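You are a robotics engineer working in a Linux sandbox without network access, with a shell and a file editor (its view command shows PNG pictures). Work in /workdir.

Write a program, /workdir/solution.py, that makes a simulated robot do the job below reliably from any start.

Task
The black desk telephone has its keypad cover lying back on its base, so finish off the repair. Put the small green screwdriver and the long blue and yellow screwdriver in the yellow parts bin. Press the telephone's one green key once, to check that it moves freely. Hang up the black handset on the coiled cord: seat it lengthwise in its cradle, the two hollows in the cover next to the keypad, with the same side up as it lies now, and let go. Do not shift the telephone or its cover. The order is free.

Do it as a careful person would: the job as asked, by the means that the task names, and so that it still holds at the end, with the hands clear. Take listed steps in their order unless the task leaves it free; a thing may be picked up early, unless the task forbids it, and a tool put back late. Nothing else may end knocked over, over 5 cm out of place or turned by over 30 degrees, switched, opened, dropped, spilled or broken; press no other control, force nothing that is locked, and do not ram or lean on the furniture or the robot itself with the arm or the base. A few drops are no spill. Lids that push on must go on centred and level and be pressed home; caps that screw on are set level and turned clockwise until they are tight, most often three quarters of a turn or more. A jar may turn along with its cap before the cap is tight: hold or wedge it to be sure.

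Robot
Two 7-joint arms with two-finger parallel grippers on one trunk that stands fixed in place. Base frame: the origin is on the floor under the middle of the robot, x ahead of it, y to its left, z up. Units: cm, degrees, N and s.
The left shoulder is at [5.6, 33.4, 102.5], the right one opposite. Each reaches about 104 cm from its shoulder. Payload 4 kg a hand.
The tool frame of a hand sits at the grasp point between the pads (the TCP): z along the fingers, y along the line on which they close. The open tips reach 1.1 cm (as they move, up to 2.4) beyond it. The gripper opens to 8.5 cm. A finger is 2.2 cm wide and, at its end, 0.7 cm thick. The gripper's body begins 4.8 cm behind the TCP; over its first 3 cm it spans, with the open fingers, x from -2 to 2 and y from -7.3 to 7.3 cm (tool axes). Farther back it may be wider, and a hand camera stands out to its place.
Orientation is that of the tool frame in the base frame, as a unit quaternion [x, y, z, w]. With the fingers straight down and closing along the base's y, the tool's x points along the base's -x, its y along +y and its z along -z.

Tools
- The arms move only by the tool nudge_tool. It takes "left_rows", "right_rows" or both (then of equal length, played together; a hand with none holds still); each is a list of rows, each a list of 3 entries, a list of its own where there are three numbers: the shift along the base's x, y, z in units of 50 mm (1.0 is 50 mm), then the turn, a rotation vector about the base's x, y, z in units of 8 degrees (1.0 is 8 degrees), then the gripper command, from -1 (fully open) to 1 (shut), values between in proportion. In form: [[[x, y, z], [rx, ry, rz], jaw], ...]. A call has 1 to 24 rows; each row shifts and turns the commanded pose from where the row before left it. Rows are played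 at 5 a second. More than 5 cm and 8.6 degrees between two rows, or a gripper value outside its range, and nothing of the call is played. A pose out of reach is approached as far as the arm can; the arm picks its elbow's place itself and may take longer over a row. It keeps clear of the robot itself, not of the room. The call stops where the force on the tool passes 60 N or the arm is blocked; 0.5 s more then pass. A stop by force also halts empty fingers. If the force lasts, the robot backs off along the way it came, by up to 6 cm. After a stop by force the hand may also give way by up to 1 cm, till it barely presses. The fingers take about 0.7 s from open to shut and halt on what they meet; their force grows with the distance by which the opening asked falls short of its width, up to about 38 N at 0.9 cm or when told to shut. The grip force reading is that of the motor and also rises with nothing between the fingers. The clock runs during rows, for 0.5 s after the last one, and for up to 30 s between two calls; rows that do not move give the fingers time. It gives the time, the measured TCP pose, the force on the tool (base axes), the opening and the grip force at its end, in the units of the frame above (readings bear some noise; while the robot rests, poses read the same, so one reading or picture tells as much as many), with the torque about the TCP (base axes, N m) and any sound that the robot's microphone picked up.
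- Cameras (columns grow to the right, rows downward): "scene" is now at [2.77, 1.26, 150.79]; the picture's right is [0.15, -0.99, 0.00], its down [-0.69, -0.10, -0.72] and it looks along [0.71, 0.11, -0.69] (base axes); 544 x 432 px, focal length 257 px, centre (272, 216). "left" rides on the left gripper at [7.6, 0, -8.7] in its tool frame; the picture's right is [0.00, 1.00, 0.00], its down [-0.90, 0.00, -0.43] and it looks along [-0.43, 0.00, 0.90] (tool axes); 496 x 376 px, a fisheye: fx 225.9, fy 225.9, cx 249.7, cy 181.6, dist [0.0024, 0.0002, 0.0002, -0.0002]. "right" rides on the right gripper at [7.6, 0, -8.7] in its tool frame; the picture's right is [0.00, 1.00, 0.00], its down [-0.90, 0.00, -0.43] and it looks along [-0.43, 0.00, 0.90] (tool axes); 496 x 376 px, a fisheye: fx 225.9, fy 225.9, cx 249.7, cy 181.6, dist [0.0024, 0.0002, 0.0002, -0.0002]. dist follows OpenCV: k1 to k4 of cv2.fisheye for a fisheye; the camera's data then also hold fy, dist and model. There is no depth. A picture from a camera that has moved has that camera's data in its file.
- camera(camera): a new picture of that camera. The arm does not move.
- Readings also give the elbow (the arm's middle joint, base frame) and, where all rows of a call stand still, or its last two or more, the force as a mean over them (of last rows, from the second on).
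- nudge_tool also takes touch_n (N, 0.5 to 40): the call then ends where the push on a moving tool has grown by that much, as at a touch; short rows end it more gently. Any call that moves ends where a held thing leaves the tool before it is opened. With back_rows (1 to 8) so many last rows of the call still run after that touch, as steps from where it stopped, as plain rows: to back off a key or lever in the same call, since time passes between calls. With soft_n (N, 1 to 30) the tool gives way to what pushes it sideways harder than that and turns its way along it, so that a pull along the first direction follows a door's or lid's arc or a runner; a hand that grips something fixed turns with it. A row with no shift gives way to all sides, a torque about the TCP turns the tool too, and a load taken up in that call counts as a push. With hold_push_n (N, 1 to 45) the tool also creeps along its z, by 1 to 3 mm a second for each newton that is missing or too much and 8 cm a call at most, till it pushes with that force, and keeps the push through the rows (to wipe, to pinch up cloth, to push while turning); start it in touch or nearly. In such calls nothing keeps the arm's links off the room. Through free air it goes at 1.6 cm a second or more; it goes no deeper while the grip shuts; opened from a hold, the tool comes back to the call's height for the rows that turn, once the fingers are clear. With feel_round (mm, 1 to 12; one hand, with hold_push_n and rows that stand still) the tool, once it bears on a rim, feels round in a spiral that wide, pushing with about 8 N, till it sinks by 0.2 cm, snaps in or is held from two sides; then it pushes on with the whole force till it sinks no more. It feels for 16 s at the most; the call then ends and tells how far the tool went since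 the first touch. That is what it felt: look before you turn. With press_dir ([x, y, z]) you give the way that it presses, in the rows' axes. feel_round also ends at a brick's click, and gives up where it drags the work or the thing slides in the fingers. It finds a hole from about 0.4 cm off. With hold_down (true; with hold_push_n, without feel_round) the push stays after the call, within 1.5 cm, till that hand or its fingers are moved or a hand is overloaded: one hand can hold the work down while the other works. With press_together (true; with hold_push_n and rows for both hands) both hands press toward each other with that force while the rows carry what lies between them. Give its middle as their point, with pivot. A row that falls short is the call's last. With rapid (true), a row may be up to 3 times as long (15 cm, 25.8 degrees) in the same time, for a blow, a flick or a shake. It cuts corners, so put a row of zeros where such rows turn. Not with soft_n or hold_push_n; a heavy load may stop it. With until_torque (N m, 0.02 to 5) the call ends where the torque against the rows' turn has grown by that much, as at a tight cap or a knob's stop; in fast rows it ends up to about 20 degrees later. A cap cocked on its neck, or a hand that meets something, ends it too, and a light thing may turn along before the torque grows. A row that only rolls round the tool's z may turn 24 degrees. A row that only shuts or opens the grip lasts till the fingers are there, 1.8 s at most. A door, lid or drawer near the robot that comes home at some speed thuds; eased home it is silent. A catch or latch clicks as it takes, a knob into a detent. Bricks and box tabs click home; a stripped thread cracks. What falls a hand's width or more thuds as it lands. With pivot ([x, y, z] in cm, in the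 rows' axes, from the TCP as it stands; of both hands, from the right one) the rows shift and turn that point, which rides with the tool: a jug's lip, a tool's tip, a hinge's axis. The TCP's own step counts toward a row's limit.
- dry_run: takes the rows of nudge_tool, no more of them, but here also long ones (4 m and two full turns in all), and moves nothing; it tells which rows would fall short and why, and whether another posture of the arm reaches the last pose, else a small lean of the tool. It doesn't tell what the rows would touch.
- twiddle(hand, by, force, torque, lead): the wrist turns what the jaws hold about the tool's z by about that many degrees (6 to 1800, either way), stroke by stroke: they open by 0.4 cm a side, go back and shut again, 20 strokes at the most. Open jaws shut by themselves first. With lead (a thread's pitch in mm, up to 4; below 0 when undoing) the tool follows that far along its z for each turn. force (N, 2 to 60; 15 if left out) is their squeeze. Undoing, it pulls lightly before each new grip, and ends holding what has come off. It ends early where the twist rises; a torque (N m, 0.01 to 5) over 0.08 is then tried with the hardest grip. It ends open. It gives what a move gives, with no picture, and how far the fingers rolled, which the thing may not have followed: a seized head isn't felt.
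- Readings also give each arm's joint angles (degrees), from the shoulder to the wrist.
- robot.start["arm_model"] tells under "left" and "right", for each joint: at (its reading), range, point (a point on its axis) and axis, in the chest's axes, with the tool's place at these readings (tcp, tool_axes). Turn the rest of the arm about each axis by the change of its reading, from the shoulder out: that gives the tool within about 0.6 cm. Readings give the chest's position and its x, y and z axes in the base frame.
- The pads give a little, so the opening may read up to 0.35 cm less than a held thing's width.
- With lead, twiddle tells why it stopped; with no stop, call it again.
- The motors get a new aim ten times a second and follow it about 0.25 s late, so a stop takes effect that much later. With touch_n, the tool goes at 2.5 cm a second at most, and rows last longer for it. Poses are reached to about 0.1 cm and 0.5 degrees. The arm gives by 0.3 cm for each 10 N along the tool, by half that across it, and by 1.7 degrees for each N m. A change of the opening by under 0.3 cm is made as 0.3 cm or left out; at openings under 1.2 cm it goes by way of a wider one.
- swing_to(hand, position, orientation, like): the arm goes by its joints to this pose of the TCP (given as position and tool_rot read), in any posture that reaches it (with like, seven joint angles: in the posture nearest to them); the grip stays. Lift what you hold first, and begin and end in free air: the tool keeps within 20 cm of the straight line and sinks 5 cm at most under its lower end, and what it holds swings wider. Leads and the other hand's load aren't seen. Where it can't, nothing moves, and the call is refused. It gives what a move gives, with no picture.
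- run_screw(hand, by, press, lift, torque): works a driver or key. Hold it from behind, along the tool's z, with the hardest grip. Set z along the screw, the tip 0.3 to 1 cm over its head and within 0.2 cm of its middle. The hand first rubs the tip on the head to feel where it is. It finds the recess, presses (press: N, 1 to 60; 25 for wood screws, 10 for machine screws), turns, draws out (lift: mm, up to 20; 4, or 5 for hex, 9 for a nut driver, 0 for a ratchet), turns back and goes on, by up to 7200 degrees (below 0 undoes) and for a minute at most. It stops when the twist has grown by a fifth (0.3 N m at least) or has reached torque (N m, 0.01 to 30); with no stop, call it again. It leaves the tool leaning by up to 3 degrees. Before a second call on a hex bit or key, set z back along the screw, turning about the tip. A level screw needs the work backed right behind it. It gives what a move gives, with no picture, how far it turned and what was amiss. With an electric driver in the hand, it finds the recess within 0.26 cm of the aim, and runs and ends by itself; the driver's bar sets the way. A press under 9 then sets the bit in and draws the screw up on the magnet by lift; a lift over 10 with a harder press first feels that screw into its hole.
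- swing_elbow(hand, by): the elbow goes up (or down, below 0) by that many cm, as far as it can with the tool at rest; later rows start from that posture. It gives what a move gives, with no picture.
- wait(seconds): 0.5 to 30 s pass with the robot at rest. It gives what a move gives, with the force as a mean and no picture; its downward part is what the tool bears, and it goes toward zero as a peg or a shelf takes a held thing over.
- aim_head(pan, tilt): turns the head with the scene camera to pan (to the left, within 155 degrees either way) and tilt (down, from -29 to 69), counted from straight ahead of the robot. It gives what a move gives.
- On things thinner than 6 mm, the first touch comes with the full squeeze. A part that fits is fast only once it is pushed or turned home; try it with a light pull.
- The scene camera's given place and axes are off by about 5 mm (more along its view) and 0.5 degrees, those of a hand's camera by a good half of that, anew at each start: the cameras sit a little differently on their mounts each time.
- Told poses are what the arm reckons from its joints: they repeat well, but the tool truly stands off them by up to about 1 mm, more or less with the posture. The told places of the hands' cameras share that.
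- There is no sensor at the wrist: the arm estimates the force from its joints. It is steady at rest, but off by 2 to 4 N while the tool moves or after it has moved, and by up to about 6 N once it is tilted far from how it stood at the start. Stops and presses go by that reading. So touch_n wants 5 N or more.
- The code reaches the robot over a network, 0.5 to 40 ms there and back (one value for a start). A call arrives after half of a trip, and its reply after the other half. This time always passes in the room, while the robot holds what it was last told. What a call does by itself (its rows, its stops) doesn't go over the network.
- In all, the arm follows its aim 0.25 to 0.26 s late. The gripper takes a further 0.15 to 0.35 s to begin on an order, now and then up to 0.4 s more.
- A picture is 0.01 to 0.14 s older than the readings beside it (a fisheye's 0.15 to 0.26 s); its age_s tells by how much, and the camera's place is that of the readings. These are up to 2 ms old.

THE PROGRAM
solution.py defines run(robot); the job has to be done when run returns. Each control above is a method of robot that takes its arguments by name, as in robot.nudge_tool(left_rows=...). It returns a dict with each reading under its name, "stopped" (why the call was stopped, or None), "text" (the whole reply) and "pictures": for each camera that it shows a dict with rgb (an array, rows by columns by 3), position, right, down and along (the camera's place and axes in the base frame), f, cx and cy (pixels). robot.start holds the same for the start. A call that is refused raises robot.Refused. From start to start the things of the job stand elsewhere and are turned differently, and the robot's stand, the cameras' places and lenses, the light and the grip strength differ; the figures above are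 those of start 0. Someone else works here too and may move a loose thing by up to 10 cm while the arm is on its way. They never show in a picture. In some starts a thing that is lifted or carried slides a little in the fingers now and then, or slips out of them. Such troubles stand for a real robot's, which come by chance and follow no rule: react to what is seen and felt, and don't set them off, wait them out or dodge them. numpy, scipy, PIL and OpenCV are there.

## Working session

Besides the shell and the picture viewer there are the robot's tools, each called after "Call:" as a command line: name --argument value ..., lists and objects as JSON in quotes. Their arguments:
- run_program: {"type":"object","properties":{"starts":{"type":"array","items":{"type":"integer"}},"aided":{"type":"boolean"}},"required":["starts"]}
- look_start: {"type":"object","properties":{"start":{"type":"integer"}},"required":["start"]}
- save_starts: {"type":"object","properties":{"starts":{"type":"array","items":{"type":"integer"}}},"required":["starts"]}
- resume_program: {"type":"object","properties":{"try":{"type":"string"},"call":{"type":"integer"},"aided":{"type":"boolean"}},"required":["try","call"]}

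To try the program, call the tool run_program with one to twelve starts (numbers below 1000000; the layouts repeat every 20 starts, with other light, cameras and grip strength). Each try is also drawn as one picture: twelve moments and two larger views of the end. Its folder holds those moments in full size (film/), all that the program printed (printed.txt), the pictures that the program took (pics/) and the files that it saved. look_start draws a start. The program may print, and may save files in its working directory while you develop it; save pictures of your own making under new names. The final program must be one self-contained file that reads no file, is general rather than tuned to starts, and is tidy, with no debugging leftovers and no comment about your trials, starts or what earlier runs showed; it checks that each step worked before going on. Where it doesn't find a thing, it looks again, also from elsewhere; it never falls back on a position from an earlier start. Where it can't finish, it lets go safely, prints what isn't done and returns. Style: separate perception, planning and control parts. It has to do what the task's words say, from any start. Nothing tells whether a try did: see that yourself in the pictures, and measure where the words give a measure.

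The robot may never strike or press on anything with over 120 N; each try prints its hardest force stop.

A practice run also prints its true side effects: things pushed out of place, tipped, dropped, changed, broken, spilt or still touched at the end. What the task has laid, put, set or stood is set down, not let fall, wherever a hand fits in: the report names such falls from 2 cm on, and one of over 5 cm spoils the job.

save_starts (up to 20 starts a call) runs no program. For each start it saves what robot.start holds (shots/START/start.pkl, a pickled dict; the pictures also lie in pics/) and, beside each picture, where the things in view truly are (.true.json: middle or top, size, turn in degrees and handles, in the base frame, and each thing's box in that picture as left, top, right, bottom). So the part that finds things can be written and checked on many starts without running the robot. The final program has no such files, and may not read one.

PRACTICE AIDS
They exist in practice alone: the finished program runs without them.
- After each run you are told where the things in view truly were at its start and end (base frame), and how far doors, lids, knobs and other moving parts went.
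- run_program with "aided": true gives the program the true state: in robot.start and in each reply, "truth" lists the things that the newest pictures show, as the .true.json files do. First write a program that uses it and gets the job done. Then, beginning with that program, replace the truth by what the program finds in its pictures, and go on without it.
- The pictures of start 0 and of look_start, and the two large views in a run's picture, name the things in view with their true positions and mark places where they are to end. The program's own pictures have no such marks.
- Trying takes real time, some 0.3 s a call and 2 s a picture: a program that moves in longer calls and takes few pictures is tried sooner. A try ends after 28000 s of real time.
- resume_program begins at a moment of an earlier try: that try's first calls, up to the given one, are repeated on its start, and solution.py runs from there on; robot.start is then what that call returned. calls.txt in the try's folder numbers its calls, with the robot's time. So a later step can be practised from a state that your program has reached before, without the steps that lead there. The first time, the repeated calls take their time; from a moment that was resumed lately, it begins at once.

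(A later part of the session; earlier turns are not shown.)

```bash
cd /workdir && cat src/c_perception.py
```

```text
# ======================================================================================
# Perception: from pictures to the poses of things
# ======================================================================================

WORK_AREA = (62.0, 8.0, 60.0)  # x, y and radius of what the arms can reach on the table
ON_TABLE = (3.0, 3.0, 0.0, 0.0, 0.0, 20.0)
IN_FINGERS = (1.5, 0.15, 0.4, 0.0, 6.0, 1.0)


def disc(radius):
    return cv2.getStructuringElement(cv2.MORPH_ELLIPSE, (2 * radius + 1, 2 * radius + 1))


def morphed(mask, operation, radius):
    return cv2.morphologyEx(mask.astype(np.uint8), operation, disc(radius)) > 0


class View:
    """A picture with its camera; blocked marks the pixels that show nothing of the room."""

    def __init__(self, picture, mount_error=np.eye(4)):
        axes = np.transpose([picture[name] for name in ("right", "down", "along")])
        self.told = rigid(picture["position"], Rotation.from_matrix(axes))
        self.pose = self.told @ mount_error
        self.focal = np.array([picture["f"], picture.get("fy", picture["f"])])
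        self.centre = np.array([picture["cx"], picture["cy"]])
        self.fisheye = np.r_[1.0, picture["dist"]] if picture.get("model") == "fisheye" else None
        rgb = cv2.GaussianBlur(np.asarray(picture["rgb"], np.float32), (0, 0), 0.6)
        self.pixels = np.stack(np.indices(rgb.shape[:2])[::-1], -1)
        self.blocked = np.zeros(rgb.shape[:2], bool)
        if self.fisheye is not None:
            self.blocked = norm(self.pixels - self.centre, axis=-1) > rgb.shape[1] / 2 - 8
        self.rgb = rgb / self.white(rgb)

    @staticmethod
    def white(rgb):
        """The colour of the white table, as the mean of the brighter among the nearly grey pixels."""
        level = rgb.max(-1)
        grey = (rgb.min(-1) > 0.78 * level) & (level > 90)
        if grey.mean() < 0.02:
            return np.percentile(level, 98)
        low, high = np.percentile(level[grey], (50, 85))
        return rgb[grey & (level >= low) & (level <= high)].mean(0)

    @property
    def eye(self):
        return origin(self.pose)

    def project(self, points, pose=None):
        pose = self.pose if pose is None else pose
        local = (points - origin(pose)) @ pose[:3, :3]
        if self.fisheye is None:
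            return self.centre + self.focal * local[..., :2] / np.maximum(local[..., 2:], 1e-3)
        radius = norm(local[..., :2], axis=-1, keepdims=True) + 1e-9
        angle = np.arctan2(radius, local[..., 2:])
        return self.centre + self.focal * local[..., :2] * angle * np.polyval(self.fisheye[::-1], angle ** 2) / radius

    def rays(self, pixels):
        flat = (pixels - self.centre) / self.focal
        radius = norm(flat, axis=-1, keepdims=True) + 1e-9
        angle = np.arctan(radius) if self.fisheye is None else radius / np.polyval(self.fisheye[::-1], radius ** 2)
        return np.concatenate([flat / radius * np.sin(angle), np.cos(angle)], -1) @ self.pose[:3, :3].T

    def sample(self, image, points, outside=0.0):
        """The image's values where a grid of points shows."""
        pixels = self.project(points).astype(np.float32)
        return cv2.remap(np.float32(image), pixels, None, cv2.INTER_LINEAR, borderValue=outside)

    def covered(self, pieces):
        """The pixels behind convex pieces, each given by its corners."""
        mask = np.zeros(self.blocked.shape, np.uint8)
        for corners in pieces:
            edges = np.vstack([np.linspace(a, b, 7) for a, b in itertools.combinations(corners, 2)])
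            cv2.fillConvexPoly(mask, cv2.convexHull(np.int32(self.project(edges).clip(-1e4, 1e4))), 1)
        return morphed(mask, cv2.MORPH_DILATE, 4)

    def mask(self, colour):
        red, green, blue = np.moveaxis(self.rgb, -1, 0)
        if colour == "yellow":
            mask = (green - blue > np.maximum(0.22 * red, 1.3 * (red - green)) + 0.015) & (green < 1.08 * red)
        elif colour == "blue":
            mask = blue - np.maximum(red, green) > np.maximum(0.3 * blue, 0.12)
        elif colour == "green":
            mask = green - np.maximum(red, blue) > np.maximum(0.17 * green, 0.045)
        else:
            mask = (self.rgb.mean(-1) < 0.4) & (np.ptp(self.rgb, axis=-1) < 0.15)
        return mask & ~self.blocked


def plane_grid(frame, half, cell):
    """A square of points in a frame's xy plane; rows follow y and columns x."""
    steps = np.arange(-round(half / cell), round(half / cell) + 1) * cell
    x, y = np.meshgrid(steps, steps)
    return origin(frame) + x[..., None] * frame[:3, 0] + y[..., None] * frame[:3, 1]


def matches(view, image, template, cell, height, area=WORK_AREA, yaws=range(0, 360, 10), count=4):
    """The places (x, y, yaw, score) where an image, seen from above, is most like a template."""
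    flat = view.sample(image, plane_grid(shift(*area[:2], height), area[2], cell))
    middle, found = len(flat) // 2, []
    floor_of_contrast = np.float32(np.indices(flat.shape).sum(0) % 2 * 0.1)
    for yaw in yaws:
        turned = cv2.warpAffine(flat, cv2.getRotationMatrix2D((middle, middle), float(yaw), 1.0), flat.shape)
        scores = cv2.matchTemplate(turned + floor_of_contrast, template, cv2.TM_CCOEFF_NORMED)
        for _ in range(count):
            _, score, _, corner = cv2.minMaxLoc(scores)
            cv2.circle(scores, corner, min(template.shape), -1.0, -1)
            local = (np.add(corner, np.array(template.shape[::-1]) // 2) - middle) * cell
            found.append((*(area[:2] + turn("z", yaw)[:2, :2] @ local), yaw, score))
    kept = []
    for place in sorted(found, key=lambda place: -place[3]):
        if all(np.hypot(place[0] - x, place[1] - y) > 3 or abs(wrapped(place[2] - yaw)) > 45 for x, y, yaw, _ in kept):
            kept.append(place)
        if len(kept) == count:
            break
    return kept


# ---- loose things and the bin: by their outlines ----


def silhouette(view, solid, pose):
    """The pixels of the solid's colour, with the marks on it filled in and thin lines left out."""
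    mask = view.mask(solid.colour)
    pixels_per_cm = view.focal[0] / norm(origin(pose) - view.eye)
    if solid.colour == "dark":
        return morphed(morphed(mask, cv2.MORPH_OPEN, int(0.6 * pixels_per_cm) + 1), cv2.MORPH_CLOSE, 2)
    return ndimage.binary_fill_holes(morphed(mask, cv2.MORPH_CLOSE, int(0.4 * pixels_per_cm) + 1))


def close_by(view, solid, pose, pixels, margin):
    """Which pixels look at most a margin past the ball around the solid."""
    points = mapped(pose, solid.body[:, :3])
    middle = points.mean(0)
    return norm(np.cross(view.rays(pixels), middle - view.eye), axis=-1) < norm(points - middle, axis=1).max() + margin


def fit_outline(view, solid, pose, freedom, reach=1.5):
    """Moves a solid till its outline lies on the edge of its colour.

    freedom tells how far it may shift along and turn about each of its axes.
    """
    mask = silhouette(view, solid, pose)
    usable = ~morphed(view.blocked, cv2.MORPH_DILATE, 2)
    inner, outer = [], []
    for step in ((0, 1), (0, -1), (1, 0), (-1, 0)):
        edge = view.pixels[mask & usable & ~ndimage.shift(mask, step, order=0, mode="nearest")]
        inner.append(edge)
        outer.append(edge - step[::-1])
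    inner, outer = np.vstack(inner), np.vstack(outer)
    near = np.flatnonzero(close_by(view, solid, pose, inner, 2.0 + 2 * reach))
    inner, outer = (pixels[near[::len(near) // 1200 + 1]] for pixels in (inner, outer))
    inner, outer, between = view.rays(inner), view.rays(outer), view.rays((inner + outer) / 2)

    free = np.flatnonzero(freedom)
    pixel = norm(origin(pose) - view.eye) / view.focal[0]

    def posed(values):
        motion = np.zeros(6)
        motion[free] = values[:-1] * np.take(freedom, free)
        return pose @ twist(motion)

    values = np.zeros(len(free) + 1)
    for band in np.geomspace(reach, max(0.2, 2 * pixel), 4):
        inside, outside = (solid.gaps(posed(values), view.eye, rays) for rays in (inner, outer))
        rays = between[(np.abs(inside) < band) & (outside > inside)]
        if len(rays) < 12:
            break

        def errors(values, rays=rays, scale=band / 3):
            gaps = (solid.gaps(posed(values), view.eye, rays) - 0.3 * pixel * values[-1]) / scale
            return np.r_[np.sign(gaps) * np.sqrt(np.log1p(gaps ** 2)), values]

        values = least_squares(errors, values, diff_step=1e-3, max_nfev=15, xtol=1e-3).x
    return posed(values)


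def agreement(view, solid, pose):
    """How well a solid fills a patch of its colour and no more, from 0 to 1; 0 if it is mostly hidden."""
    pixels = view.pixels[::2, ::2].reshape(-1, 2) if view.fisheye is not None else view.pixels.reshape(-1, 2)
    column, row = pixels[close_by(view, solid, pose, pixels, 2.5)].T
    gaps = solid.gaps(pose, view.eye, view.rays(np.c_[column, row]))
    pixel = norm(origin(pose) - view.eye) / view.focal[0]
    shown, coloured = ~view.blocked[row, column], silhouette(view, solid, pose)[row, column]
    inside, around = gaps < -0.5 * pixel, (gaps > 0.1 + pixel) & (gaps < 0.6 + 2 * pixel)
    in_frame = view.sample(np.ones(view.blocked.shape), mapped(pose, solid.body[:, :3])[None]).mean()
    if (inside & shown).sum() < 12 or in_frame * shown[inside].mean() < 0.4:
        return 0.0
    return max(coloured[inside & shown].mean() - coloured[around & shown].sum() / max((around & shown).sum(), 1), 0.0)


def end_evidence(view, shape, pose):
    """How much speaks for this end of a thing being its cap, or for the handset its cord's end."""
    if shape is HANDSET:
        beyond = np.stack(combinations(np.arange(10.3, 12.5, 0.2), np.arange(-1.5, 1.6, 0.15), -2.2), -1)
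        at_cord, at_ear = (view.sample(view.mask("dark"), mapped(pose, beyond * (side, 1, 1))[None]).mean()
                           for side in (-1, 1))
        return float(np.clip(5 * (at_cord - at_ear), -1, 1))
    tip_of_cap = shape.cap[0, 0] - 0.5 * shape.cap[0, 3]
    spots = [(tip_of_cap, y * shape.cap[0, 3], 0.3 * shape.cap[0, 3]) for y in np.linspace(-0.6, 0.6, 7)]
    return view.sample(view.mask(shape.cap_colour), mapped(pose, spots)[None]).mean()


def refit_lying(view, shape, pose, floor=TABLE):
    """A lying thing's pose, fitted from a guess, and how well it agrees with the picture."""
    pose = fit_outline(view, shape, pose, ON_TABLE)
    pose = shape.lying(*origin(pose)[:2], heading(pose), floor)
    return pose, agreement(view, shape, pose)


def detect_lying(view, shape, area=WORK_AREA, floor=TABLE, least=0.6):
    """The pose of a thing that lies anywhere in an area, or None."""
    cell, middle = shape.width / 9, shape.body[:, 0].mean()
    half_length = np.ptp(shape.body[:, 0]) / 2 + shape.width / 2 + 1.0
    grid = plane_grid(shift(middle), half_length, cell)
    grid = grid[np.abs(grid[:, 0, 1]) < shape.width / 2 + 1.0]
    template = (norm(grid[..., None, :2] - shape.body[:, :2], axis=-1) < shape.body[:, 3]).any(-1)
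    centre = shape.lying(*area[:2], 0.0, floor)
    image = view.mask("dark") if shape is HANDSET else silhouette(view, shape, centre)
    best, best_score = None, 0.0
    for x, y, yaw, score in matches(view, image, np.float32(template), cell, origin(centre)[2], area,
                                    range(0, 180, 10), 3):
        for way in (yaw, yaw + 180) if score > 0.4 else ():
            pose, fit = refit_lying(view, shape, shape.lying(x, y, way, floor) @ shift(-middle), floor)
            total = fit + 0.3 * end_evidence(view, shape, pose)
            if fit > least and total > best_score:
                best, best_score = pose, total
    return best


def detect_bin(view):
    """The pose of the bin, or None; its front is the end with the label and the gap above it."""
    yellow = view.mask("yellow")
    labels, count = ndimage.label(morphed(yellow, cv2.MORPH_OPEN, 2))
    found = []
    for label in 1 + np.argsort(-np.bincount(labels.ravel(), minlength=count + 1)[1:])[:3]:
        ray = view.rays(view.pixels[labels == label].mean(0))
        x, y, _ = view.eye + ray * (TABLE + BIN.HEIGHT / 2 - view.eye[2]) / min(ray[2], -0.05)
        if np.hypot(x - WORK_AREA[0], y - WORK_AREA[1]) < WORK_AREA[2]:
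            poses = [fit_outline(view, BIN, shift(x, y, TABLE) @ turn("z", yaw), ON_TABLE, 4.0)
                     for yaw in range(0, 180, 30)]
            found += [(agreement(view, BIN, pose), pose) for pose in poses]
    score, pose = max(found, key=lambda pair: pair[0], default=(0.0, None))
    if score < 0.6:
        return None
    front = np.stack(combinations(np.arange(-5, 5.1, 0.5), -11.6, np.arange(2, 11.6, 0.5)), -1)
    return max((pose, pose @ turn("z", 180.0)),
               key=lambda way: view.sample(~yellow & ~view.blocked, mapped(way, front)[None]).mean())


# ---- the telephone: by its keys ----


def keypad_template(cell):
    """The brightness of the telephone's cover, seen from above."""
    x, y, _ = np.moveaxis(plane_grid(np.eye(4), round(8.4 / cell) * cell, cell / 3), -1, 0)
    picture = np.full(x.shape, 0.2, np.float32)
    patches = [(3.1, 1.85, 9.2, 3.3, 0.7), (3.1, 6.0, 9.2, 5.0, 0.4), (3.1, 5.6, 7.4, 3.0, 0.85),
               (-5.1, -3.0, 1.6, 1.0, 0.9)] + [(*key, 0.85) for key in KEYS]
    for middle_x, middle_y, width, length, level in patches:
        picture[(np.abs(x - middle_x) < width / 2) & (np.abs(y - middle_y) < length / 2)] = level
    return cv2.blur(picture, (3, 3))[::3, ::3].copy()


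def detect_phone(view, near=None):
    """The rough pose of the telephone, anywhere or around an earlier pose, or None."""
    level = np.where(view.blocked, 0.3, np.minimum(view.rgb.max(-1), 1.0))
    height = TABLE + origin(KEY_PLANE)[2] - 0.3
    area = WORK_AREA if near is None else (*origin(near)[:2], 25.0)
    x, y, yaw, _ = matches(view, level, keypad_template(0.4), 0.4, height, area, range(0, 360, 8), 1)[0]
    x, y, yaw, score = matches(view, level, keypad_template(0.2), 0.2, height, (x, y, 11.0),
                               np.arange(yaw - 8, yaw + 9), 1)[0]
    return shift(x, y, TABLE) @ turn("z", yaw) if score > 0.5 else None


def key_pixels(view, phone):
    """The keys that show whole in a close picture: their numbers in KEYS and their middles' pixels."""
    cell = 0.04
    frame = phone @ KEY_PLANE @ shift(3.0, -3.8)
    grid = plane_grid(frame, 5.6, cell)
    level, hidden = view.sample(view.rgb.max(-1), grid), view.sample(view.blocked, grid, 1.0) > 0
    bright = level > np.percentile(level, 15) + 0.42 * np.subtract(*np.percentile(level, (92, 15)))
    bright = morphed(ndimage.binary_fill_holes(morphed(bright, cv2.MORPH_CLOSE, 2)), cv2.MORPH_OPEN, 2)
    labels, count = ndimage.label(bright)
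    numbers, middles = [], []
    for label in range(1, count + 1):
        blob = labels == label
        hull = cv2.convexHull(np.argwhere(blob).astype(np.int32))
        cv2.fillConvexPoly(filled := np.zeros(blob.shape, np.uint8), hull[..., ::-1].copy(), 1)
        middle = grid[filled > 0].mean(0)
        offsets = norm(KEYS[:, :2] - mapped(inv(phone @ KEY_PLANE), [middle])[0, :2], axis=1)
        number = np.argmin(offsets)
        share = filled.sum() * cell ** 2 / KEYS[number, 2:].prod()
        if offsets[number] < 0.6 and 0.7 < share < 1.3 and not hidden[ndimage.binary_dilation(blob, iterations=3)].any():
            numbers.append(number)
            middles.append(view.project(middle))
    return np.array(numbers, int), np.array(middles)


def fit_keypad(sightings, phone, calibrate):
    """The telephone's pose from sightings (side, view, key numbers, pixels).

    With calibrate, also how each hand's camera sits off its told place.
    """
    sides = sorted({side for side, *_ in sightings}) if calibrate else []
    keys = mapped(KEY_PLANE, np.c_[KEYS[:, :2], np.zeros(len(KEYS))])

    def unpack(values):
        mounts = {side: twist(row * (0.2, 0.2, 0.35, 0.3, 0.3, 0.3))
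                  for side, row in zip(sides, values[3:].reshape(-1, 6))}
        return phone @ shift(*values[:2]) @ turn("z", 5 * values[2]), mounts

    def errors(values):
        pose, mounts = unpack(values)
        offsets = [view.project(mapped(pose, keys[numbers]), view.told @ mounts[side] if calibrate else None) - pixels
                   for side, view, numbers, pixels in sightings]
        return np.r_[np.concatenate(offsets).ravel() / 0.7, values]

    return unpack(least_squares(errors, np.zeros(3 + 6 * len(sides)), loss="soft_l1").x)
```

```bash
cd /workdir && cat src/d_planning.py && cat src/e_control.py
```

```text
# ======================================================================================
# Planning: pure geometry, from the poses of things to poses of the hands
# ======================================================================================

APPROACH = 8.0
RELEASE_GAP = 1.6


def penalty(margin, wanted, least=0.0):
    """0 for an ample margin, rising to 1 at the least one and infinite below that."""
    return np.where(margin < least, np.inf, np.clip((wanted - margin) / (wanted - least), 0, None) ** 2)


class Reach:
    """An arm's postures with the elbow at its highest."""
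    UPPER_ARM, FOREARM, HAND, LONGEST = 42.08, 31.43, 30.95, 72.8

    def __init__(self, side, shoulder):
        self.side, self.shoulder = side, np.asarray(shoulder, float)

    def solve(self, tool):
        """The joint angles as for a right arm, and the distance from shoulder to wrist."""
        wrist = origin(tool) - self.HAND * tool[..., :3, 2] - self.shoulder
        distance = norm(wrist, axis=-1)
        azimuth = np.degrees(np.arctan2(wrist[..., 1], wrist[..., 0]))
        bend = np.arccos(np.clip((distance ** 2 - self.UPPER_ARM ** 2 - self.FOREARM ** 2)
                                 / (2 * self.UPPER_ARM * self.FOREARM), -1, 1))
        lift = np.arccos(wrist[..., 2] / distance) - np.arctan2(
            self.FOREARM * np.sin(bend), self.UPPER_ARM + self.FOREARM * np.cos(bend))
        rest = turn("y", -np.degrees(lift + bend)) @ turn("z", -azimuth) @ tool @ turn("z", 180.0)
        wrist_angles = (-np.arctan2(rest[..., 1, 2], rest[..., 0, 2]), np.arccos(np.clip(rest[..., 2, 2], -1, 1)),
                        -np.arctan2(rest[..., 2, 1], -rest[..., 2, 0]))
        return np.degrees(np.stack([np.radians(azimuth), lift, 0 * lift, bend, *wrist_angles], -1)), distance

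    def joints(self, tool):
        sign = 1 if self.side == "right" else -1
        return self.solve(tool)[0] * (sign, 1, sign, 1, sign, 1, sign)

    def strain(self, tool):
        """How near the poses are to the arm's limits; infinite beyond them."""
        joints, distance = self.solve(tool)
        return (penalty(self.LONGEST - distance, 2.0) + penalty(distance - 35.0, 5.0)
                + penalty(113.0 - joints[..., 5], 6.0) + penalty(joints[..., 5] - 20.0, 15.0)
                + penalty(100.0 - np.abs(joints[..., 4]), 20.0) + penalty(166.0 - np.abs(joints[..., 6]), 15.0))

    def strain_from_above(self, tool):
        return np.maximum(self.strain(tool), self.strain(shift(z=APPROACH) @ tool))

    def raised(self, tool, height):
        """The pose above a tool pose, leaning toward the shoulder as far as the reach calls for."""
        x, y, z = origin(tool)
        outward = np.degrees(np.arctan2(y - self.shoulder[1], x - self.shoulder[0]))
        leans = np.arange(0.0, 41.0, 2.0)
        options = (shift(x, y, height) @ turn("z", outward) @ turn("y", -leans) @ turn("z", -outward)
                   @ shift(-x, -y, -z) @ tool)
        return options[np.argmin(self.strain(options) + leans / 20)]

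    def tilt_and_spin(self, tool):
        """An orientation as a tilt from the vertical and a spin that counts the wrist's winding."""
        across = np.cross((0, 0, -1), tool[:3, 2])
        tilt = across / max(norm(across), 1e-9) * np.arccos(np.clip(-tool[2, 2], -1, 1))
        spin = heading(Rotation.from_rotvec(-tilt).as_matrix() @ tool[:3, :3])
        wound = self.solve(tool)[0][[0, 4, 6]].sum()
        return np.r_[np.degrees(tilt), wound + wrapped(spin - wound)]

    def path(self, start, goal, step):
        """Poses on a straight line, eased at both ends and turning the way the wrist can go."""
        a, b = (np.r_[origin(pose), self.tilt_and_spin(pose)] for pose in (start, goal))
        if apart(start, goal)[1] < 20:
            b[6] = a[6] + wrapped(b[6] - a[6])
        strides = max(norm(b[:3] - a[:3]) / step, (norm(b[3:6] - a[3:6]) + abs(b[6] - a[6])) / 7.0)
        shares = np.linspace(0, 1, int(1.3 * strides) + 2)
        shares -= 0.3 * np.sin(2 * np.pi * shares) / (2 * np.pi)
        return [twist(v[:6]) @ tool_pose((0, 0, 0), v[6]) for v in a + np.outer(shares, b - a)]


class Obstacles:
    """What stands on the table: known things as blocks, and the clutter seen in a picture."""

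    def __init__(self, things, clutter=None):
        self.blocks = [(inv(shift(*origin(pose)[:2], TABLE) @ turn("z", heading(pose)) @ shift(x, y)), size)
                       for pose, blocks in things if pose is not None for x, y, *size in blocks]
        self.clutter = clutter

    def gap(self, points):
        """The least distance to the blocks, for each set of points."""
        least = np.full(points.shape[:-2], np.inf)
        for frame, size in self.blocks:
            beyond = np.abs(mapped(frame, points)) - size
            distance = norm(np.maximum(beyond, 0), axis=-1) + np.minimum(beyond.max(-1), 0)
            least = np.minimum(least, distance.min(-1))
        return least

    def cost(self, points, wanted=1.0):
        cost = 2 * penalty(self.gap(points), wanted, 0.1)
        if self.clutter is not None:
            cost += np.clip((self.clutter.top(points) - points[..., 2]).max(-1), 0, 3)
        return cost


def entering(tool, width, opening):
    """The pose at which fingers at this opening come as far down as they will when shut on a width."""
    return tool @ shift(z=finger_reach(width) - finger_reach(opening))


def lowest(tools, opening):
    return (tools[..., 2, :3] @ hand_points(opening).T).min(-1) + tools[..., 2, 3]


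def higher_pad(tools, opening):
    """How far down the higher of the two pads comes."""
    corners = mapped(tools, mirrored(finger_outline(opening)[:1]))[..., 2]
    return np.minimum(corners[..., :2], corners[..., 2:]).max(-1)


@dataclass
class Grasp:
    """A way to take a thing; hold is the thing's pose in the tool's frame once the fingers are shut."""
    side: str
    tool: np.ndarray
    opening: float
    hold: np.ndarray
    style: tuple
    cost: float


# How far the hand stands off the thing's middle, and the gap at the nearer pad.
PLAIN_FIT = [(0.0, 0.7)]
ALL_FITS = PLAIN_FIT + [(0.0, 0.4)] + [(off * sign, 0.45) for off in (0.6, 1.2, 1.8, 2.4, 3.0) for sign in (1, -1)]


def plan_grasps(shape, pose, reaches, obstacles, fits=ALL_FITS):
    """The best grasp of each style (hand, place on the thing, camera's side, lean), the cheapest first."""
    best = {}
    grip, flip, lean, roll = combinations(shape.grips, (0, 180), np.arange(-42, 43, 6), (0, 4, -4, 8, -8, 14, -14))
    spot = mapped(pose, np.c_[grip, 0 * grip, 0 * grip])
    tilted = (shift(*spot.T) @ turn("z", heading(pose)) @ turn("x", roll) @ turn("z", flip)
              @ tool_pose((0, 0, 0), 0, lean) @ shift(z=-finger_reach(shape.width)))
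    for off, slack in fits:
        opening = shape.width + 2 * (abs(off) + slack)
        if opening > WIDE_OPEN:
            continue
        aside = shift(*(off * turn("z", heading(pose))[:3, 1]))
        room = lowest(entering(tilted, shape.width, opening), opening) - TABLE - 0.2
        tools = aside @ tilted @ shift(z=np.minimum(room / -tilted[:, 2, 2], shape.deepest_bite))
        entries = entering(tools, shape.width, opening)
        cost = (3 * penalty(spot[:, 2] - higher_pad(tools, shape.width), 0.7, 0.15)
                + penalty(spot[:, 2] - higher_pad(entries, opening), 0.2, -0.3)
                + 0.1 * np.abs(grip - shape.grips[0]) + 0.4 * (lean / 30) ** 2 + 0.1 * (roll / 10) ** 2
                + 0.4 * abs(off) + (0.7 - slack))
        strains = [reach.strain_from_above(tools) for reach in reaches]
        usable = np.isfinite(cost + np.min(strains, 0))
        cost[usable] += obstacles.cost(mapped(entries[usable], hand_points(opening)))
        for reach, strain in zip(reaches, strains):
            for k in np.flatnonzero(np.isfinite(cost + strain)):
                style = (reach.side, grip[k], flip[k], lean[k])
                if style not in best or cost[k] + strain[k] < best[style].cost:
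                    best[style] = Grasp(reach.side, tools[k], opening, inv(tools[k]) @ aside @ pose,
                                        style, cost[k] + strain[k])
    return sorted(best.values(), key=lambda grasp: grasp.cost)


def laid_down(shape, hold, yaw, roll, floor):
    """Poses of a held screwdriver and of the tool, as low over a floor as the opening hand allows."""
    upright = hold @ turn("x", np.degrees(np.arctan2(hold[2, 1], -hold[2, 2])))
    things = shape.lying(0, 0, yaw, floor) @ turn("x", roll)
    tools = things @ inv(upright)
    drop = np.maximum(floor + 0.15 - np.minimum(lowest(tools, shape.width + RELEASE_GAP), lowest(tools, shape.width)), 0.1)
    cost = penalty(1.3 - drop, 1.1) + 0.2 * (roll / 20) ** 2
    return shift(z=drop) @ things, shift(z=drop) @ tools, cost


def plan_into_bin(shape, hold, reach, bin_pose, contents):
    """Where to let go of a held screwdriver in the bin: (cost, the tool's pose, the thing's pose)."""
    yaw, roll = combinations(np.arange(0, 360, 4), np.arange(-30, 31, 5))
    things, tools, cost = laid_down(shape, hold, yaw, roll, BIN_FLOOR)
    rod = np.vstack([shape.balls[:3], shape.balls[8:9], shape.shaft[-1:]])
    hand = hand_points(shape.width + RELEASE_GAP)
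    points = np.concatenate([mapped(things, rod[:, :3]), mapped(tools, hand)], 1)
    radius = np.r_[rod[:, 3], np.zeros(len(hand))]
    x, y, z = np.moveaxis(points, -1, 0)

    inside = z < BIN_HEIGHT + 1.0
    wall = BIN_INSIDE[0] + 0.02 * z - radius
    left, right = np.where(inside, -wall - x, -np.inf).max(1), np.where(inside, wall - x, np.inf).min(1)
    behind_front = inside & ((z < BIN_FRONT_HEIGHT + 1.0) | (np.abs(x + (left + right)[:, None] / 2) > 4.0))
    front = np.where(behind_front, radius - BIN_INSIDE[1] - y, -np.inf).max(1)
    back = np.where(inside, np.where(radius > 0, BIN_INSIDE[1] - radius, BIN_LEDGE) - y, np.inf).min(1)
    spare_x, spare_y = np.minimum((right - left) / 2, 1.2), np.minimum((back - front) / 2, 1.2)
    cost = cost + 3 * penalty(spare_x, 1.0, 0.2) + 3 * penalty(spare_y, 0.9, 0.2)

    k, share_x, share_y = combinations(np.flatnonzero(np.isfinite(cost)), (0, 1), (0, 0.5, 1))
    if not len(k):
        return np.inf, None, None
    spot = shift((left + spare_x + share_x[:, None] * (right - left - 2 * spare_x))[np.arange(len(k)), k],
                 (front + spare_y + share_y[:, None] * (back - front - 2 * spare_y))[np.arange(len(k)), k])
    cost = cost[k] + reach.strain_from_above(bin_pose @ spot @ tools[k])
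    things, tools = spot @ things[k], spot @ tools[k]
    if len(contents):
        low = np.concatenate([mapped(things, shape.whole[::5, :3]),
                              mapped(tools, mirrored(finger_outline(shape.width + RELEASE_GAP)[1:2]))], 1)
        distance = norm(low[:, :, None, :2] - mapped(inv(bin_pose), contents)[:, :2], axis=-1).min((1, 2))
        cost += 0.6 * penalty(distance, 2.5)
    else:
        cost += 0.08 * (BIN_INSIDE[0] - np.abs(mapped(things, rod[:, :3])[..., 0]).min(1))
    best = np.argmin(cost)
    globals()['DBG']=(spare_x[k[best]],spare_y[k[best]])
    return cost[best], bin_pose @ tools[best], bin_pose @ things[best]


# ======================================================================================
# Control: the moves of one arm
# ======================================================================================


class Setback(Exception):
    """A step did not work out."""


class Arm:
    def __init__(self, robot, side, readings):
        self.robot, self.side, self.readings = robot, side, readings
        joints = readings["arm_model"][side]["point"]
        shoulder = np.array([*joints[0][:2], joints[1][2]]) @ readings["chest axes"] + readings["chest position"]
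        self.reach = Reach(side, shoulder)
        self.home = tool_pose(shoulder + (20.0, -7.0 * np.sign(shoulder[1]), 15.5), 0.0)
        self.aim, self.jaw = self.pose, -1.0
        self.mount_error = np.eye(4)

    def read(self, name):
        return np.array(self.readings[f"{self.side}_{name}"])

    @property
    def pose(self):
        return rigid(self.read("position"), Rotation.from_quat(self.read("tool_rot")))

    @property
    def width(self):
        return float(self.read("grip_width"))

    def call(self, control, **arguments):
        """Runs a control and keeps its readings; returns why it was stopped, if it was."""
        try:
            self.readings.update(getattr(self.robot, control)(**arguments))
        except self.robot.Refused as refusal:
            raise Setback(f"the {self.side} arm refused a move: {refusal}") from refusal
        return self.readings["stopped"]

    def rows(self, poses):
        return [[list((origin(b) - origin(a)) / 5.0), list(rotation_of(b @ inv(a)).as_rotvec(degrees=True) / 8.0),
                 self.jaw] for a, b in zip(poses, poses[1:])]

    def play(self, rows, **options):
        return self.call("nudge_tool", **{f"{self.side}_rows": rows}, **options)

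    def follow(self, poses, **options):
        """Plays the rows through these poses; returns whether they all ran."""
        rows = self.rows(poses)
        ran = not any(self.play(rows[first:first + 24], **options) for first in range(0, len(rows), 24))
        self.aim = poses[-1] if ran else self.pose
        return ran

    def try_glide(self, goal, step=3.5, **options):
        """Moves on a straight line; returns whether the goal was reached."""
        if not self.follow(self.reach.path(self.aim, goal, step), **options):
            return False
        distance, angle = apart(self.pose, goal)
        if distance > 0.5 or angle > 2.5:
            self.aim = self.pose
            return False
        return True

    def glide(self, goal, step=3.5):
        if not self.try_glide(goal, step):
            raise Setback(f"the {self.side} arm did not get through: {self.readings['stopped'] or 'out of reach'}")

    def raise_elbow(self):
        if abs(self.read("joint angles")[2]) > 15.0:
            self.call("swing_elbow", hand=self.side, by=15.0)

    def swing(self, goal):
        """Takes the empty hand through free air to a pose, into the posture with the elbow high."""
        stopped = self.call("swing_to", hand=self.side, position=list(origin(goal)),
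                            orientation=list(rotation_of(goal).as_quat()), like=list(self.reach.joints(goal)))
        self.aim = self.pose
        if stopped:
            raise Setback(f"the {self.side} arm was stopped: {stopped}")

    def set_opening(self, opening):
        self.jaw = float(np.clip(1.0 - 2.0 * opening / WIDE_OPEN, -1.0, 1.0))
        self.play([[[0, 0, 0], [0, 0, 0], self.jaw]] * 3)
```

```bash
cd /workdir && cat dev/lib.py dev/layouts.py dev/phys1.py dev/t3.py dev/plantest.py
```

```text
import sys, json, time, glob, os
sys.path.insert(0,'/workdir/dev')
from PIL import Image
for _f in ('a_geometry','b_shapes','c_perception','d_planning'):
    exec(compile(open(f'/workdir/src/{_f}.py').read(),_f,'exec'))
from layouts import things
np.set_printoptions(precision=2,suppress=True,linewidth=190)
def layout(i):
    th=things(i%20); b=th['parts bin']['centre']
    B=shift(b[0],b[1],TABLE)@turn('z',-45); C=B@shift(17.71,-27.73)
    P=C@shift(5.3,1.15); blue=BLUE.lying(*origin(C@shift(17.36,5.52))[:2],-141); H=HANDSET.lying(*origin(C@shift(-20.84,3.02))[:2],-104)
    g=th.get('green screwdriver',{'centre':[79.6,20.9],'yaw':5}); G=GREEN.lying(*g['centre'][:2],g['yaw'])
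    return B,P,blue,H,G
def load(path,opening=8.5,mount=None):
    d=json.load(open(path[:-4]+'.json')); d['rgb']=np.array(Image.open(path).convert('RGB'))
    v=View(d,np.eye(4) if mount is None else mount); v.raw=d['rgb']
    if v.fisheye is not None:
        v.tool=v.told@inv(CAMERA_MOUNT); v.blocked|=v.covered([mapped(v.tool,p) for p in hand_pieces(opening)])
    return v
def draw(v,items=(),masks=(),scale=1.0):
    im=cv2.resize(v.raw,None,fx=scale,fy=scale,interpolation=cv2.INTER_CUBIC); im=(255*(im/255.)**0.75).astype(np.uint8)
    def outline(m,c):
        m=cv2.resize(m.astype(np.uint8),im.shape[1::-1],interpolation=cv2.INTER_NEAREST); im[(m>0)&(cv2.erode(m,np.ones((3,3)))==0)]=c
    outline(v.blocked,(255,0,255))
    for m in masks: outline(m,(0,255,255))
    for solid,pose in items:
        if pose is None: continue
        px=v.pixels.reshape(-1,2); k=close_by(v,solid,pose,px,2.5); m=np.zeros(len(px),bool); m[k]=solid.gaps(pose,v.eye,v.rays(px[k]))<0; outline(m.reshape(v.blocked.shape),(255,0,0))
    return im
def montage(ims,cols,out='/workdir/view/a.png'):
    h=max(i.shape[0] for i in ims); w=max(i.shape[1] for i in ims); M=np.zeros((h*((len(ims)+cols-1)//cols),w*cols,3),np.uint8)
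    for k,i in enumerate(ims): M[k//cols*h:k//cols*h+i.shape[0],k%cols*w:k%cols*w+i.shape[1]]=i
    Image.fromarray(M).save(out)
def err(p,t):
    if p is None: return 'None'
    d=inv(t)@p; return '(%.2f %.2f %.2f|%.1f)'%(*origin(d),heading(d))
import pickle, json, numpy as np
GREEN_EXTRA={5:([79.6,20.9,75.6],None)}
def things(i):
    th={}
    for c in ['scene','left','right']:
        for t in json.load(open(f'/workdir/shots/{i}/pics/000_{c}.true.json'))['things']:
            th.setdefault(t['name'],t)
    return th
if __name__=='__main__':
    for i in range(20):
        th=things(i); g=th.get('green screwdriver'); b=th.get('parts bin')
        s=pickle.load(open(f'/workdir/shots/{i}/start.pkl','rb'))
        gl=np.hypot(g['centre'][0]-6,g['centre'][1]-33) if g else 0
        print(i,'bin',b and b['centre'][:2],'green',g and (g['centre'][:2],g['yaw']),round(gl,1),'L',s['left_position'],'R',s['right_position'],round(s['left_joint angles'][6]),round(s['right_joint angles'][6]))
import time
def say(arm,tag):
    r=arm.readings; s=arm.side
    print(f"[{r['clock']:.1f}] {tag}:",s[0],r[s+'_position'],'F',r[s+'_wrist_force'],'w',r[s+'_grip_width'],'q',np.round(r[s+'_joint angles']).astype(int).tolist(),r['stopped'],[l for l in r['text'].split('\n') if any(k in l.lower() for k in('reach','sound','click','thud','heard'))])
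TR={}
def snap(arm,cam=None,names=()):
    arm.call('wait',seconds=0.5)
    r=arm.robot.camera(camera=cam or arm.side)
    for t in r.get('truth',[]):
        TR[t['name']]=t
        if any(n in t['name'] for n in names): print('      truth',t['name'],t.get('centre',t.get('top')),t.get('yaw'),t.get('tilt'))
def tpose(shape):
    t=TR[{'handset':'telephone handset'}.get(shape.name,shape.name)]
    return shape.lying(*t['centre'][:2],t['yaw']+(90 if shape is HANDSET else 0))
def run(robot):
    rd=dict(robot.start); arms={s:Arm(robot,s,rd) for s in('left','right')}; reaches=[a.reach for a in arms.values()]; t0=time.time()
    for a in arms.values():
        p=a.pose.copy(); p[:3,3]=origin(a.home); a.glide(p); a.swing(a.home); say(a,'home')
    L,R=arms['left'],arms['right']
    snap(R,'scene',('screw','bin','handset'))
    b=TR['parts bin']['centre']; B=shift(b[0],b[1],TABLE)@turn('z',-45); C=B@shift(17.71,-27.73); P=C@shift(5.3,1.15)
    obs=Obstacles([(B,BIN_BLOCKS),(P,PHONE_BLOCKS),(tpose(HANDSET),HANDSET_BLOCKS)])
    # key
    key=P@KEY_PLANE@shift(GREEN_KEY[0],GREEN_KEY[1],0.03)
    Rt=tool_pose((0,0,0),90,15,-15); c=mirrored(finger_outline(0)[1:2]); low=c[np.argmin(mapped(Rt,c)[:,2])]; print('corner',low,mapped(Rt,c-low))
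    tool=key@shift(-0.15,0.1)@Rt@shift(*-low); up=key[:3,2]
    R.swing(R.reach.raised(tool,96)); say(R,'over key'); snap(R,None,('speaker','cover'))
    R.set_opening(0); say(R,'shut'); R.glide(shift(*up)@tool); say(R,f'1 above {origin(shift(*up)@tool)}'); snap(R,None,('speaker','cover'))
    for d in (-0.2,0,0.15,0.3,0.45,0.6,0.75,0.9):
        g=shift(*(-d*up))@tool; R.follow([R.aim,g,g,g]); say(R,f'key {d} z={origin(g)[2]:.2f}')
        if R.read('wrist_force')[2]>7: break
    snap(R,None,('speaker','cover'))
    R.glide(shift(*(10*up))@tool); say(R,f'off {origin(R.aim)}'); R.set_opening(8.5); snap(R,None,('speaker','cover')); R.swing(R.home)
    print('real',time.time()-t0)
    L.swing(tool_pose((origin(B)[0]-3,origin(B)[1]-12,104),0,20)); snap(L,None,('screw','bin')); L.swing(L.home)
    contents=np.empty((0,3))
    for shape in (GREEN,BLUE):
        pose=tpose(shape); best=(np.inf,)
        for g in plan_grasps(shape,pose,reaches,obs):
            if g.cost>=best[0]: break
            c,tool,thing=plan_into_bin(shape,g.hold,arms[g.side].reach,B,contents)
            if c+g.cost<best[0]: best=(c+g.cost,g,tool,thing)
        _,g,tool,thing=best; a=arms[g.side]; print(shape.name,g.style,g.opening,g.cost); nm=(shape.name,'bin')
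        a.swing(a.reach.raised(g.tool,93)); say(a,'over'); snap(a,None,nm)
        a.glide(shift(z=8)@g.tool); say(a,'hover'); snap(a,None,nm)
        a.set_opening(g.opening); say(a,'narrow')
        a.try_glide(entering(g.tool,shape.width,g.opening),step=0.5,touch_n=10); say(a,f'down {origin(g.tool)}'); snap(a,None,nm)
        for o in np.arange(g.opening-1.2,shape.width+1.0,-1.2):
            a.glide(entering(g.tool,shape.width,o)); a.set_opening(o); say(a,'stage')
        a.glide(g.tool); a.set_opening(0); say(a,'shut'); snap(a,None,nm)
        a.try_glide(shift(z=8)@g.tool,2); say(a,'lifted'); snap(a,None,nm)
        a.try_glide(a.reach.raised(g.tool,93),2); say(a,'raised'); a.raise_elbow()
        entry=shift(*(-1.2*B[:3,1]))
        a.try_glide(a.reach.raised(entry@tool,93),2.5); say(a,'carried'); a.raise_elbow(); snap(a,None,nm); snap(a,'scene',nm)
        a.try_glide(entry@shift(z=8)@tool,0.5,touch_n=10); say(a,'entry')
        a.try_glide(shift(z=7.5)@tool,0.5,touch_n=10); say(a,'entry2'); snap(a,None,nm)
        a.try_glide(tool,0.5,touch_n=10); say(a,f'in {origin(tool)} thing {origin(thing)}'); snap(a,None,nm); snap(a,'scene',nm)
        a.set_opening(shape.width+RELEASE_GAP); say(a,'open'); snap(a,None,nm)
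        a.try_glide(shift(z=8)@tool,1.5); say(a,'out'); a.try_glide(a.reach.raised(tool,95)); a.set_opening(8.5); snap(a,None,nm); a.swing(a.home)
        contents=mapped(thing,shape.whole[::4,:3]); print('real',time.time()-t0)
    snap(R,'scene',('screw','bin','handset')); nm=('telephone h','cover','hook','cord')
    pose=tpose(HANDSET); g=[g for g in plan_grasps(HANDSET,pose,[R.reach],obs,[(0,1.3)]) if g.style[2]==0][0]; a=R; print(g.style,g.opening)
    a.swing(a.reach.raised(g.tool,96)); say(a,'over'); snap(a,None,nm)
    a.glide(shift(z=8)@g.tool); snap(a,None,nm); a.set_opening(g.opening)
    a.try_glide(g.tool,step=0.5,touch_n=10); say(a,'down'); snap(a,None,nm); a.set_opening(0); say(a,'shut'); snap(a,None,nm)
    a.try_glide(shift(z=7)@g.tool,2); say(a,'lifted'); snap(a,None,nm); snap(a,'scene',nm)
    tool=P@SEATED@inv(g.hold)
    a.try_glide(shift(z=5)@tool,2); say(a,'carried'); snap(a,None,nm); snap(a,'scene',nm)
    for d in (1.5,1.0,0.7,0.5,0.3,0.1,-0.1,-0.3,-0.5,-0.7,-0.9):
        q=shift(z=d)@tool; a.follow([a.aim,q,q,q]); say(a,f'seat {d} z={origin(tool)[2]+d:.2f} T {a.read("torque")}')
        if a.read('wrist_force')[2]>6: break
    snap(a,None,nm); a.set_opening(7); snap(a,None,nm); a.glide(shift(z=12)@tool); a.set_opening(8.5); snap(a,None,nm); a.swing(a.home); snap(a,'scene',nm)
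    p=origin(C); L.swing(tool_pose((p[0]-8,p[1]+10,92),-45,40)); snap(L,None,nm); L.swing(L.home); print('real',time.time()-t0)
from lib import *
def test(f,i,o=8.5):
    B,P,blue,H,G=layout(i); v=load(f,o); out=[]; t=time.time(); T=[]
    out.append('P'+err(detect_phone(v),P)); T.append(time.time()-t)
    out.append('B'+err(detect_bin(v),B)); T.append(time.time()-t)
    for n,s,p in(('H',HANDSET,H),('b',BLUE,blue),('g',GREEN,G)):
        out.append(n+err(detect_lying(v,s),p)); T.append(time.time()-t)
    print(f[-28:],*out,np.diff([0]+T).round(1),flush=True)
if __name__=='__main__':
    for f,i in(('runs/003_start0/pics/020_scene.png',0),('runs/007_start5/pics/007_scene.png',5),('runs/009_start2/pics/008_scene.png',2),('runs/009_start2/pics/037_left.png',2),('runs/009_start2/pics/012_right.png',2),('runs/009_start2/pics/146_right.png',2),('runs/007_start5/pics/035_left.png',5)): test(f,i)
    for i in range(0,20,3):
        for c in('scene','left','right'): test(f'shots/{i}/pics/000_{c}.png',i)
import sys,time; sys.path.insert(0,'dev')
from layouts import things
exec(open('src/a_geometry.py').read()+open('src/b_shapes.py').read()+open('src/d_planning.py').read())
np.set_printoptions(precision=1,suppress=True,linewidth=170)
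reaches={'left':Reach('left',(6,33,102.5)),'right':Reach('right',(6,-33,102.5))}
def layout(i):
    th=things(i); b=th['parts bin']['centre']
    B=shift(b[0],b[1],TABLE)@turn('z',-45); C=B@shift(17.71,-27.73)
    P=C@shift(5.3,1.15); blue=BLUE.lying(*origin(C@shift(17.36,5.52))[:2],-141); H=HANDSET.lying(*origin(C@shift(-20.84,3.02))[:2],-104)
    g=th.get('green screwdriver',{'centre':[79.6,20.9],'yaw':5}); G=GREEN.lying(*g['centre'][:2],g['yaw'])
    return B,P,blue,H,G
if __name__=='__main__':
  # check posture
  import pickle; from kin import Chain
  s=pickle.load(open('shots/0/start.pkl','rb'))
  for side in reaches:
    T=tool_pose((60,10,85),30,20,12); p,R,_,_=Chain(s,side).fk(np.radians(reaches[side].joints(T))); print(side,reaches[side].joints(T),p,np.degrees(Rotation.from_matrix(R.T@T[:3,:3]).magnitude()))
  for i in range(20):
    B,P,blue,H,G=layout(i); obs=Obstacles([(B,BIN_BLOCKS),(P,PHONE_BLOCKS),(H,HANDSET_BLOCKS)]); contents=np.empty((0,3))
    for shape,pose in ((GREEN,G),(BLUE,blue)):
        t=time.time(); gs=plan_grasps(shape,pose,list(reaches.values()),obs); t1=time.time()-t; best=(np.inf,)
        for g in gs:
            if g.cost>=best[0]: break
            c,tool,thing=plan_into_bin(shape,g.hold,reaches[g.side],B,contents)
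            if c+g.cost<best[0]: best=(c+g.cost,g,c,tool,thing); dbg=np.array(DBG)
        if len(best)==1: print(i,shape.name[:4],'no direct; grasps',len(gs),[(g.style,round(g.cost,2)) for g in gs[:1]],round(time.time()-t,1)); continue
        _,g,c,tool,thing=best; loc=inv(B)@thing; roll=np.degrees(np.arcsin(tool[2,1])); r0=np.degrees(np.arcsin(g.tool[2,1]))
        bite=mapped(pose,[[g.style[1],0,0]])[0,2]-higher_pad(g.tool,shape.width)
        print(i,shape.name[:4],g.side[0],np.array(g.style[1:]),'open',round(g.opening,1),'roll',round(r0),'bite %.2f gap %.2f'%(bite,obs.gap(mapped(entering(g.tool,shape.width,g.opening),hand_points(g.opening)))),'cost %.2f %.2f'%(g.cost,c),'in bin',origin(loc),round(heading(loc)),'roll',round(roll),'spare %.2f %.2f'%tuple(dbg),'d %.1f %.1f'%(reaches[g.side].solve(shift(z=8)@g.tool)[1],reaches[g.side].solve(shift(z=8)@tool)[1]))
        contents=mapped(thing,shape.whole[::4,:3])
```

```bash
cd /workdir && cat dev/mont.py; ls runs/009_start2/pics | grep png | tr '\n' ' '; python dev/mont.py view/a.png 3 1 runs/009_start2/pics/008_scene.png runs/009_start2/pics/012_right.png runs/009_start2/pics/037_left.png runs/009_start2/pics/043_*.png runs/009_start2/pics/096_*.png runs/009_start2/pics/099_*.png
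```

```text
import sys
from PIL import Image, ImageDraw
out=sys.argv[1]; cols=int(sys.argv[2]); sc=float(sys.argv[3]); fs=sys.argv[4:]
ims=[Image.open(f).convert('RGB') for f in fs]
w=int(max(i.width for i in ims)*sc); h=int(max(i.height for i in ims)*sc)
rows=(len(ims)+cols-1)//cols
m=Image.new('RGB',(w*cols,h*rows))
for k,i in enumerate(ims):
    j=i.resize((int(i.width*sc),int(i.height*sc)),Image.LANCZOS)
    ImageDraw.Draw(j).text((3,3),'/'.join(fs[k].split('/')[-3:]),fill=(255,255,0))
    m.paste(j,((k%cols)*w,(k//cols)*h))
m.save(out)
000_left.png 000_right.png 000_scene.png 008_scene.png 012_right.png 016_right.png 027_right.png 032_right.png 037_left.png 043_left.png 046_left.png 052_left.png 056_left.png 060_left.png 068_left.png 070_scene.png 075_left.png 079_left.png 081_scene.png 084_left.png 090_left.png 096_right.png 099_right.png 104_right.png 108_right.png 111_right.png 119_right.png 121_scene.png 125_right.png 129_right.png 131_scene.png 134_right.png 139_right.png 143_scene.png 146_right.png 150_right.png 154_right.png 158_right.png 161_right.png 163_scene.png 167_right.png 169_scene.png 180_right.png 184_right.png 188_right.png 191_scene.png 194_left.png 
```

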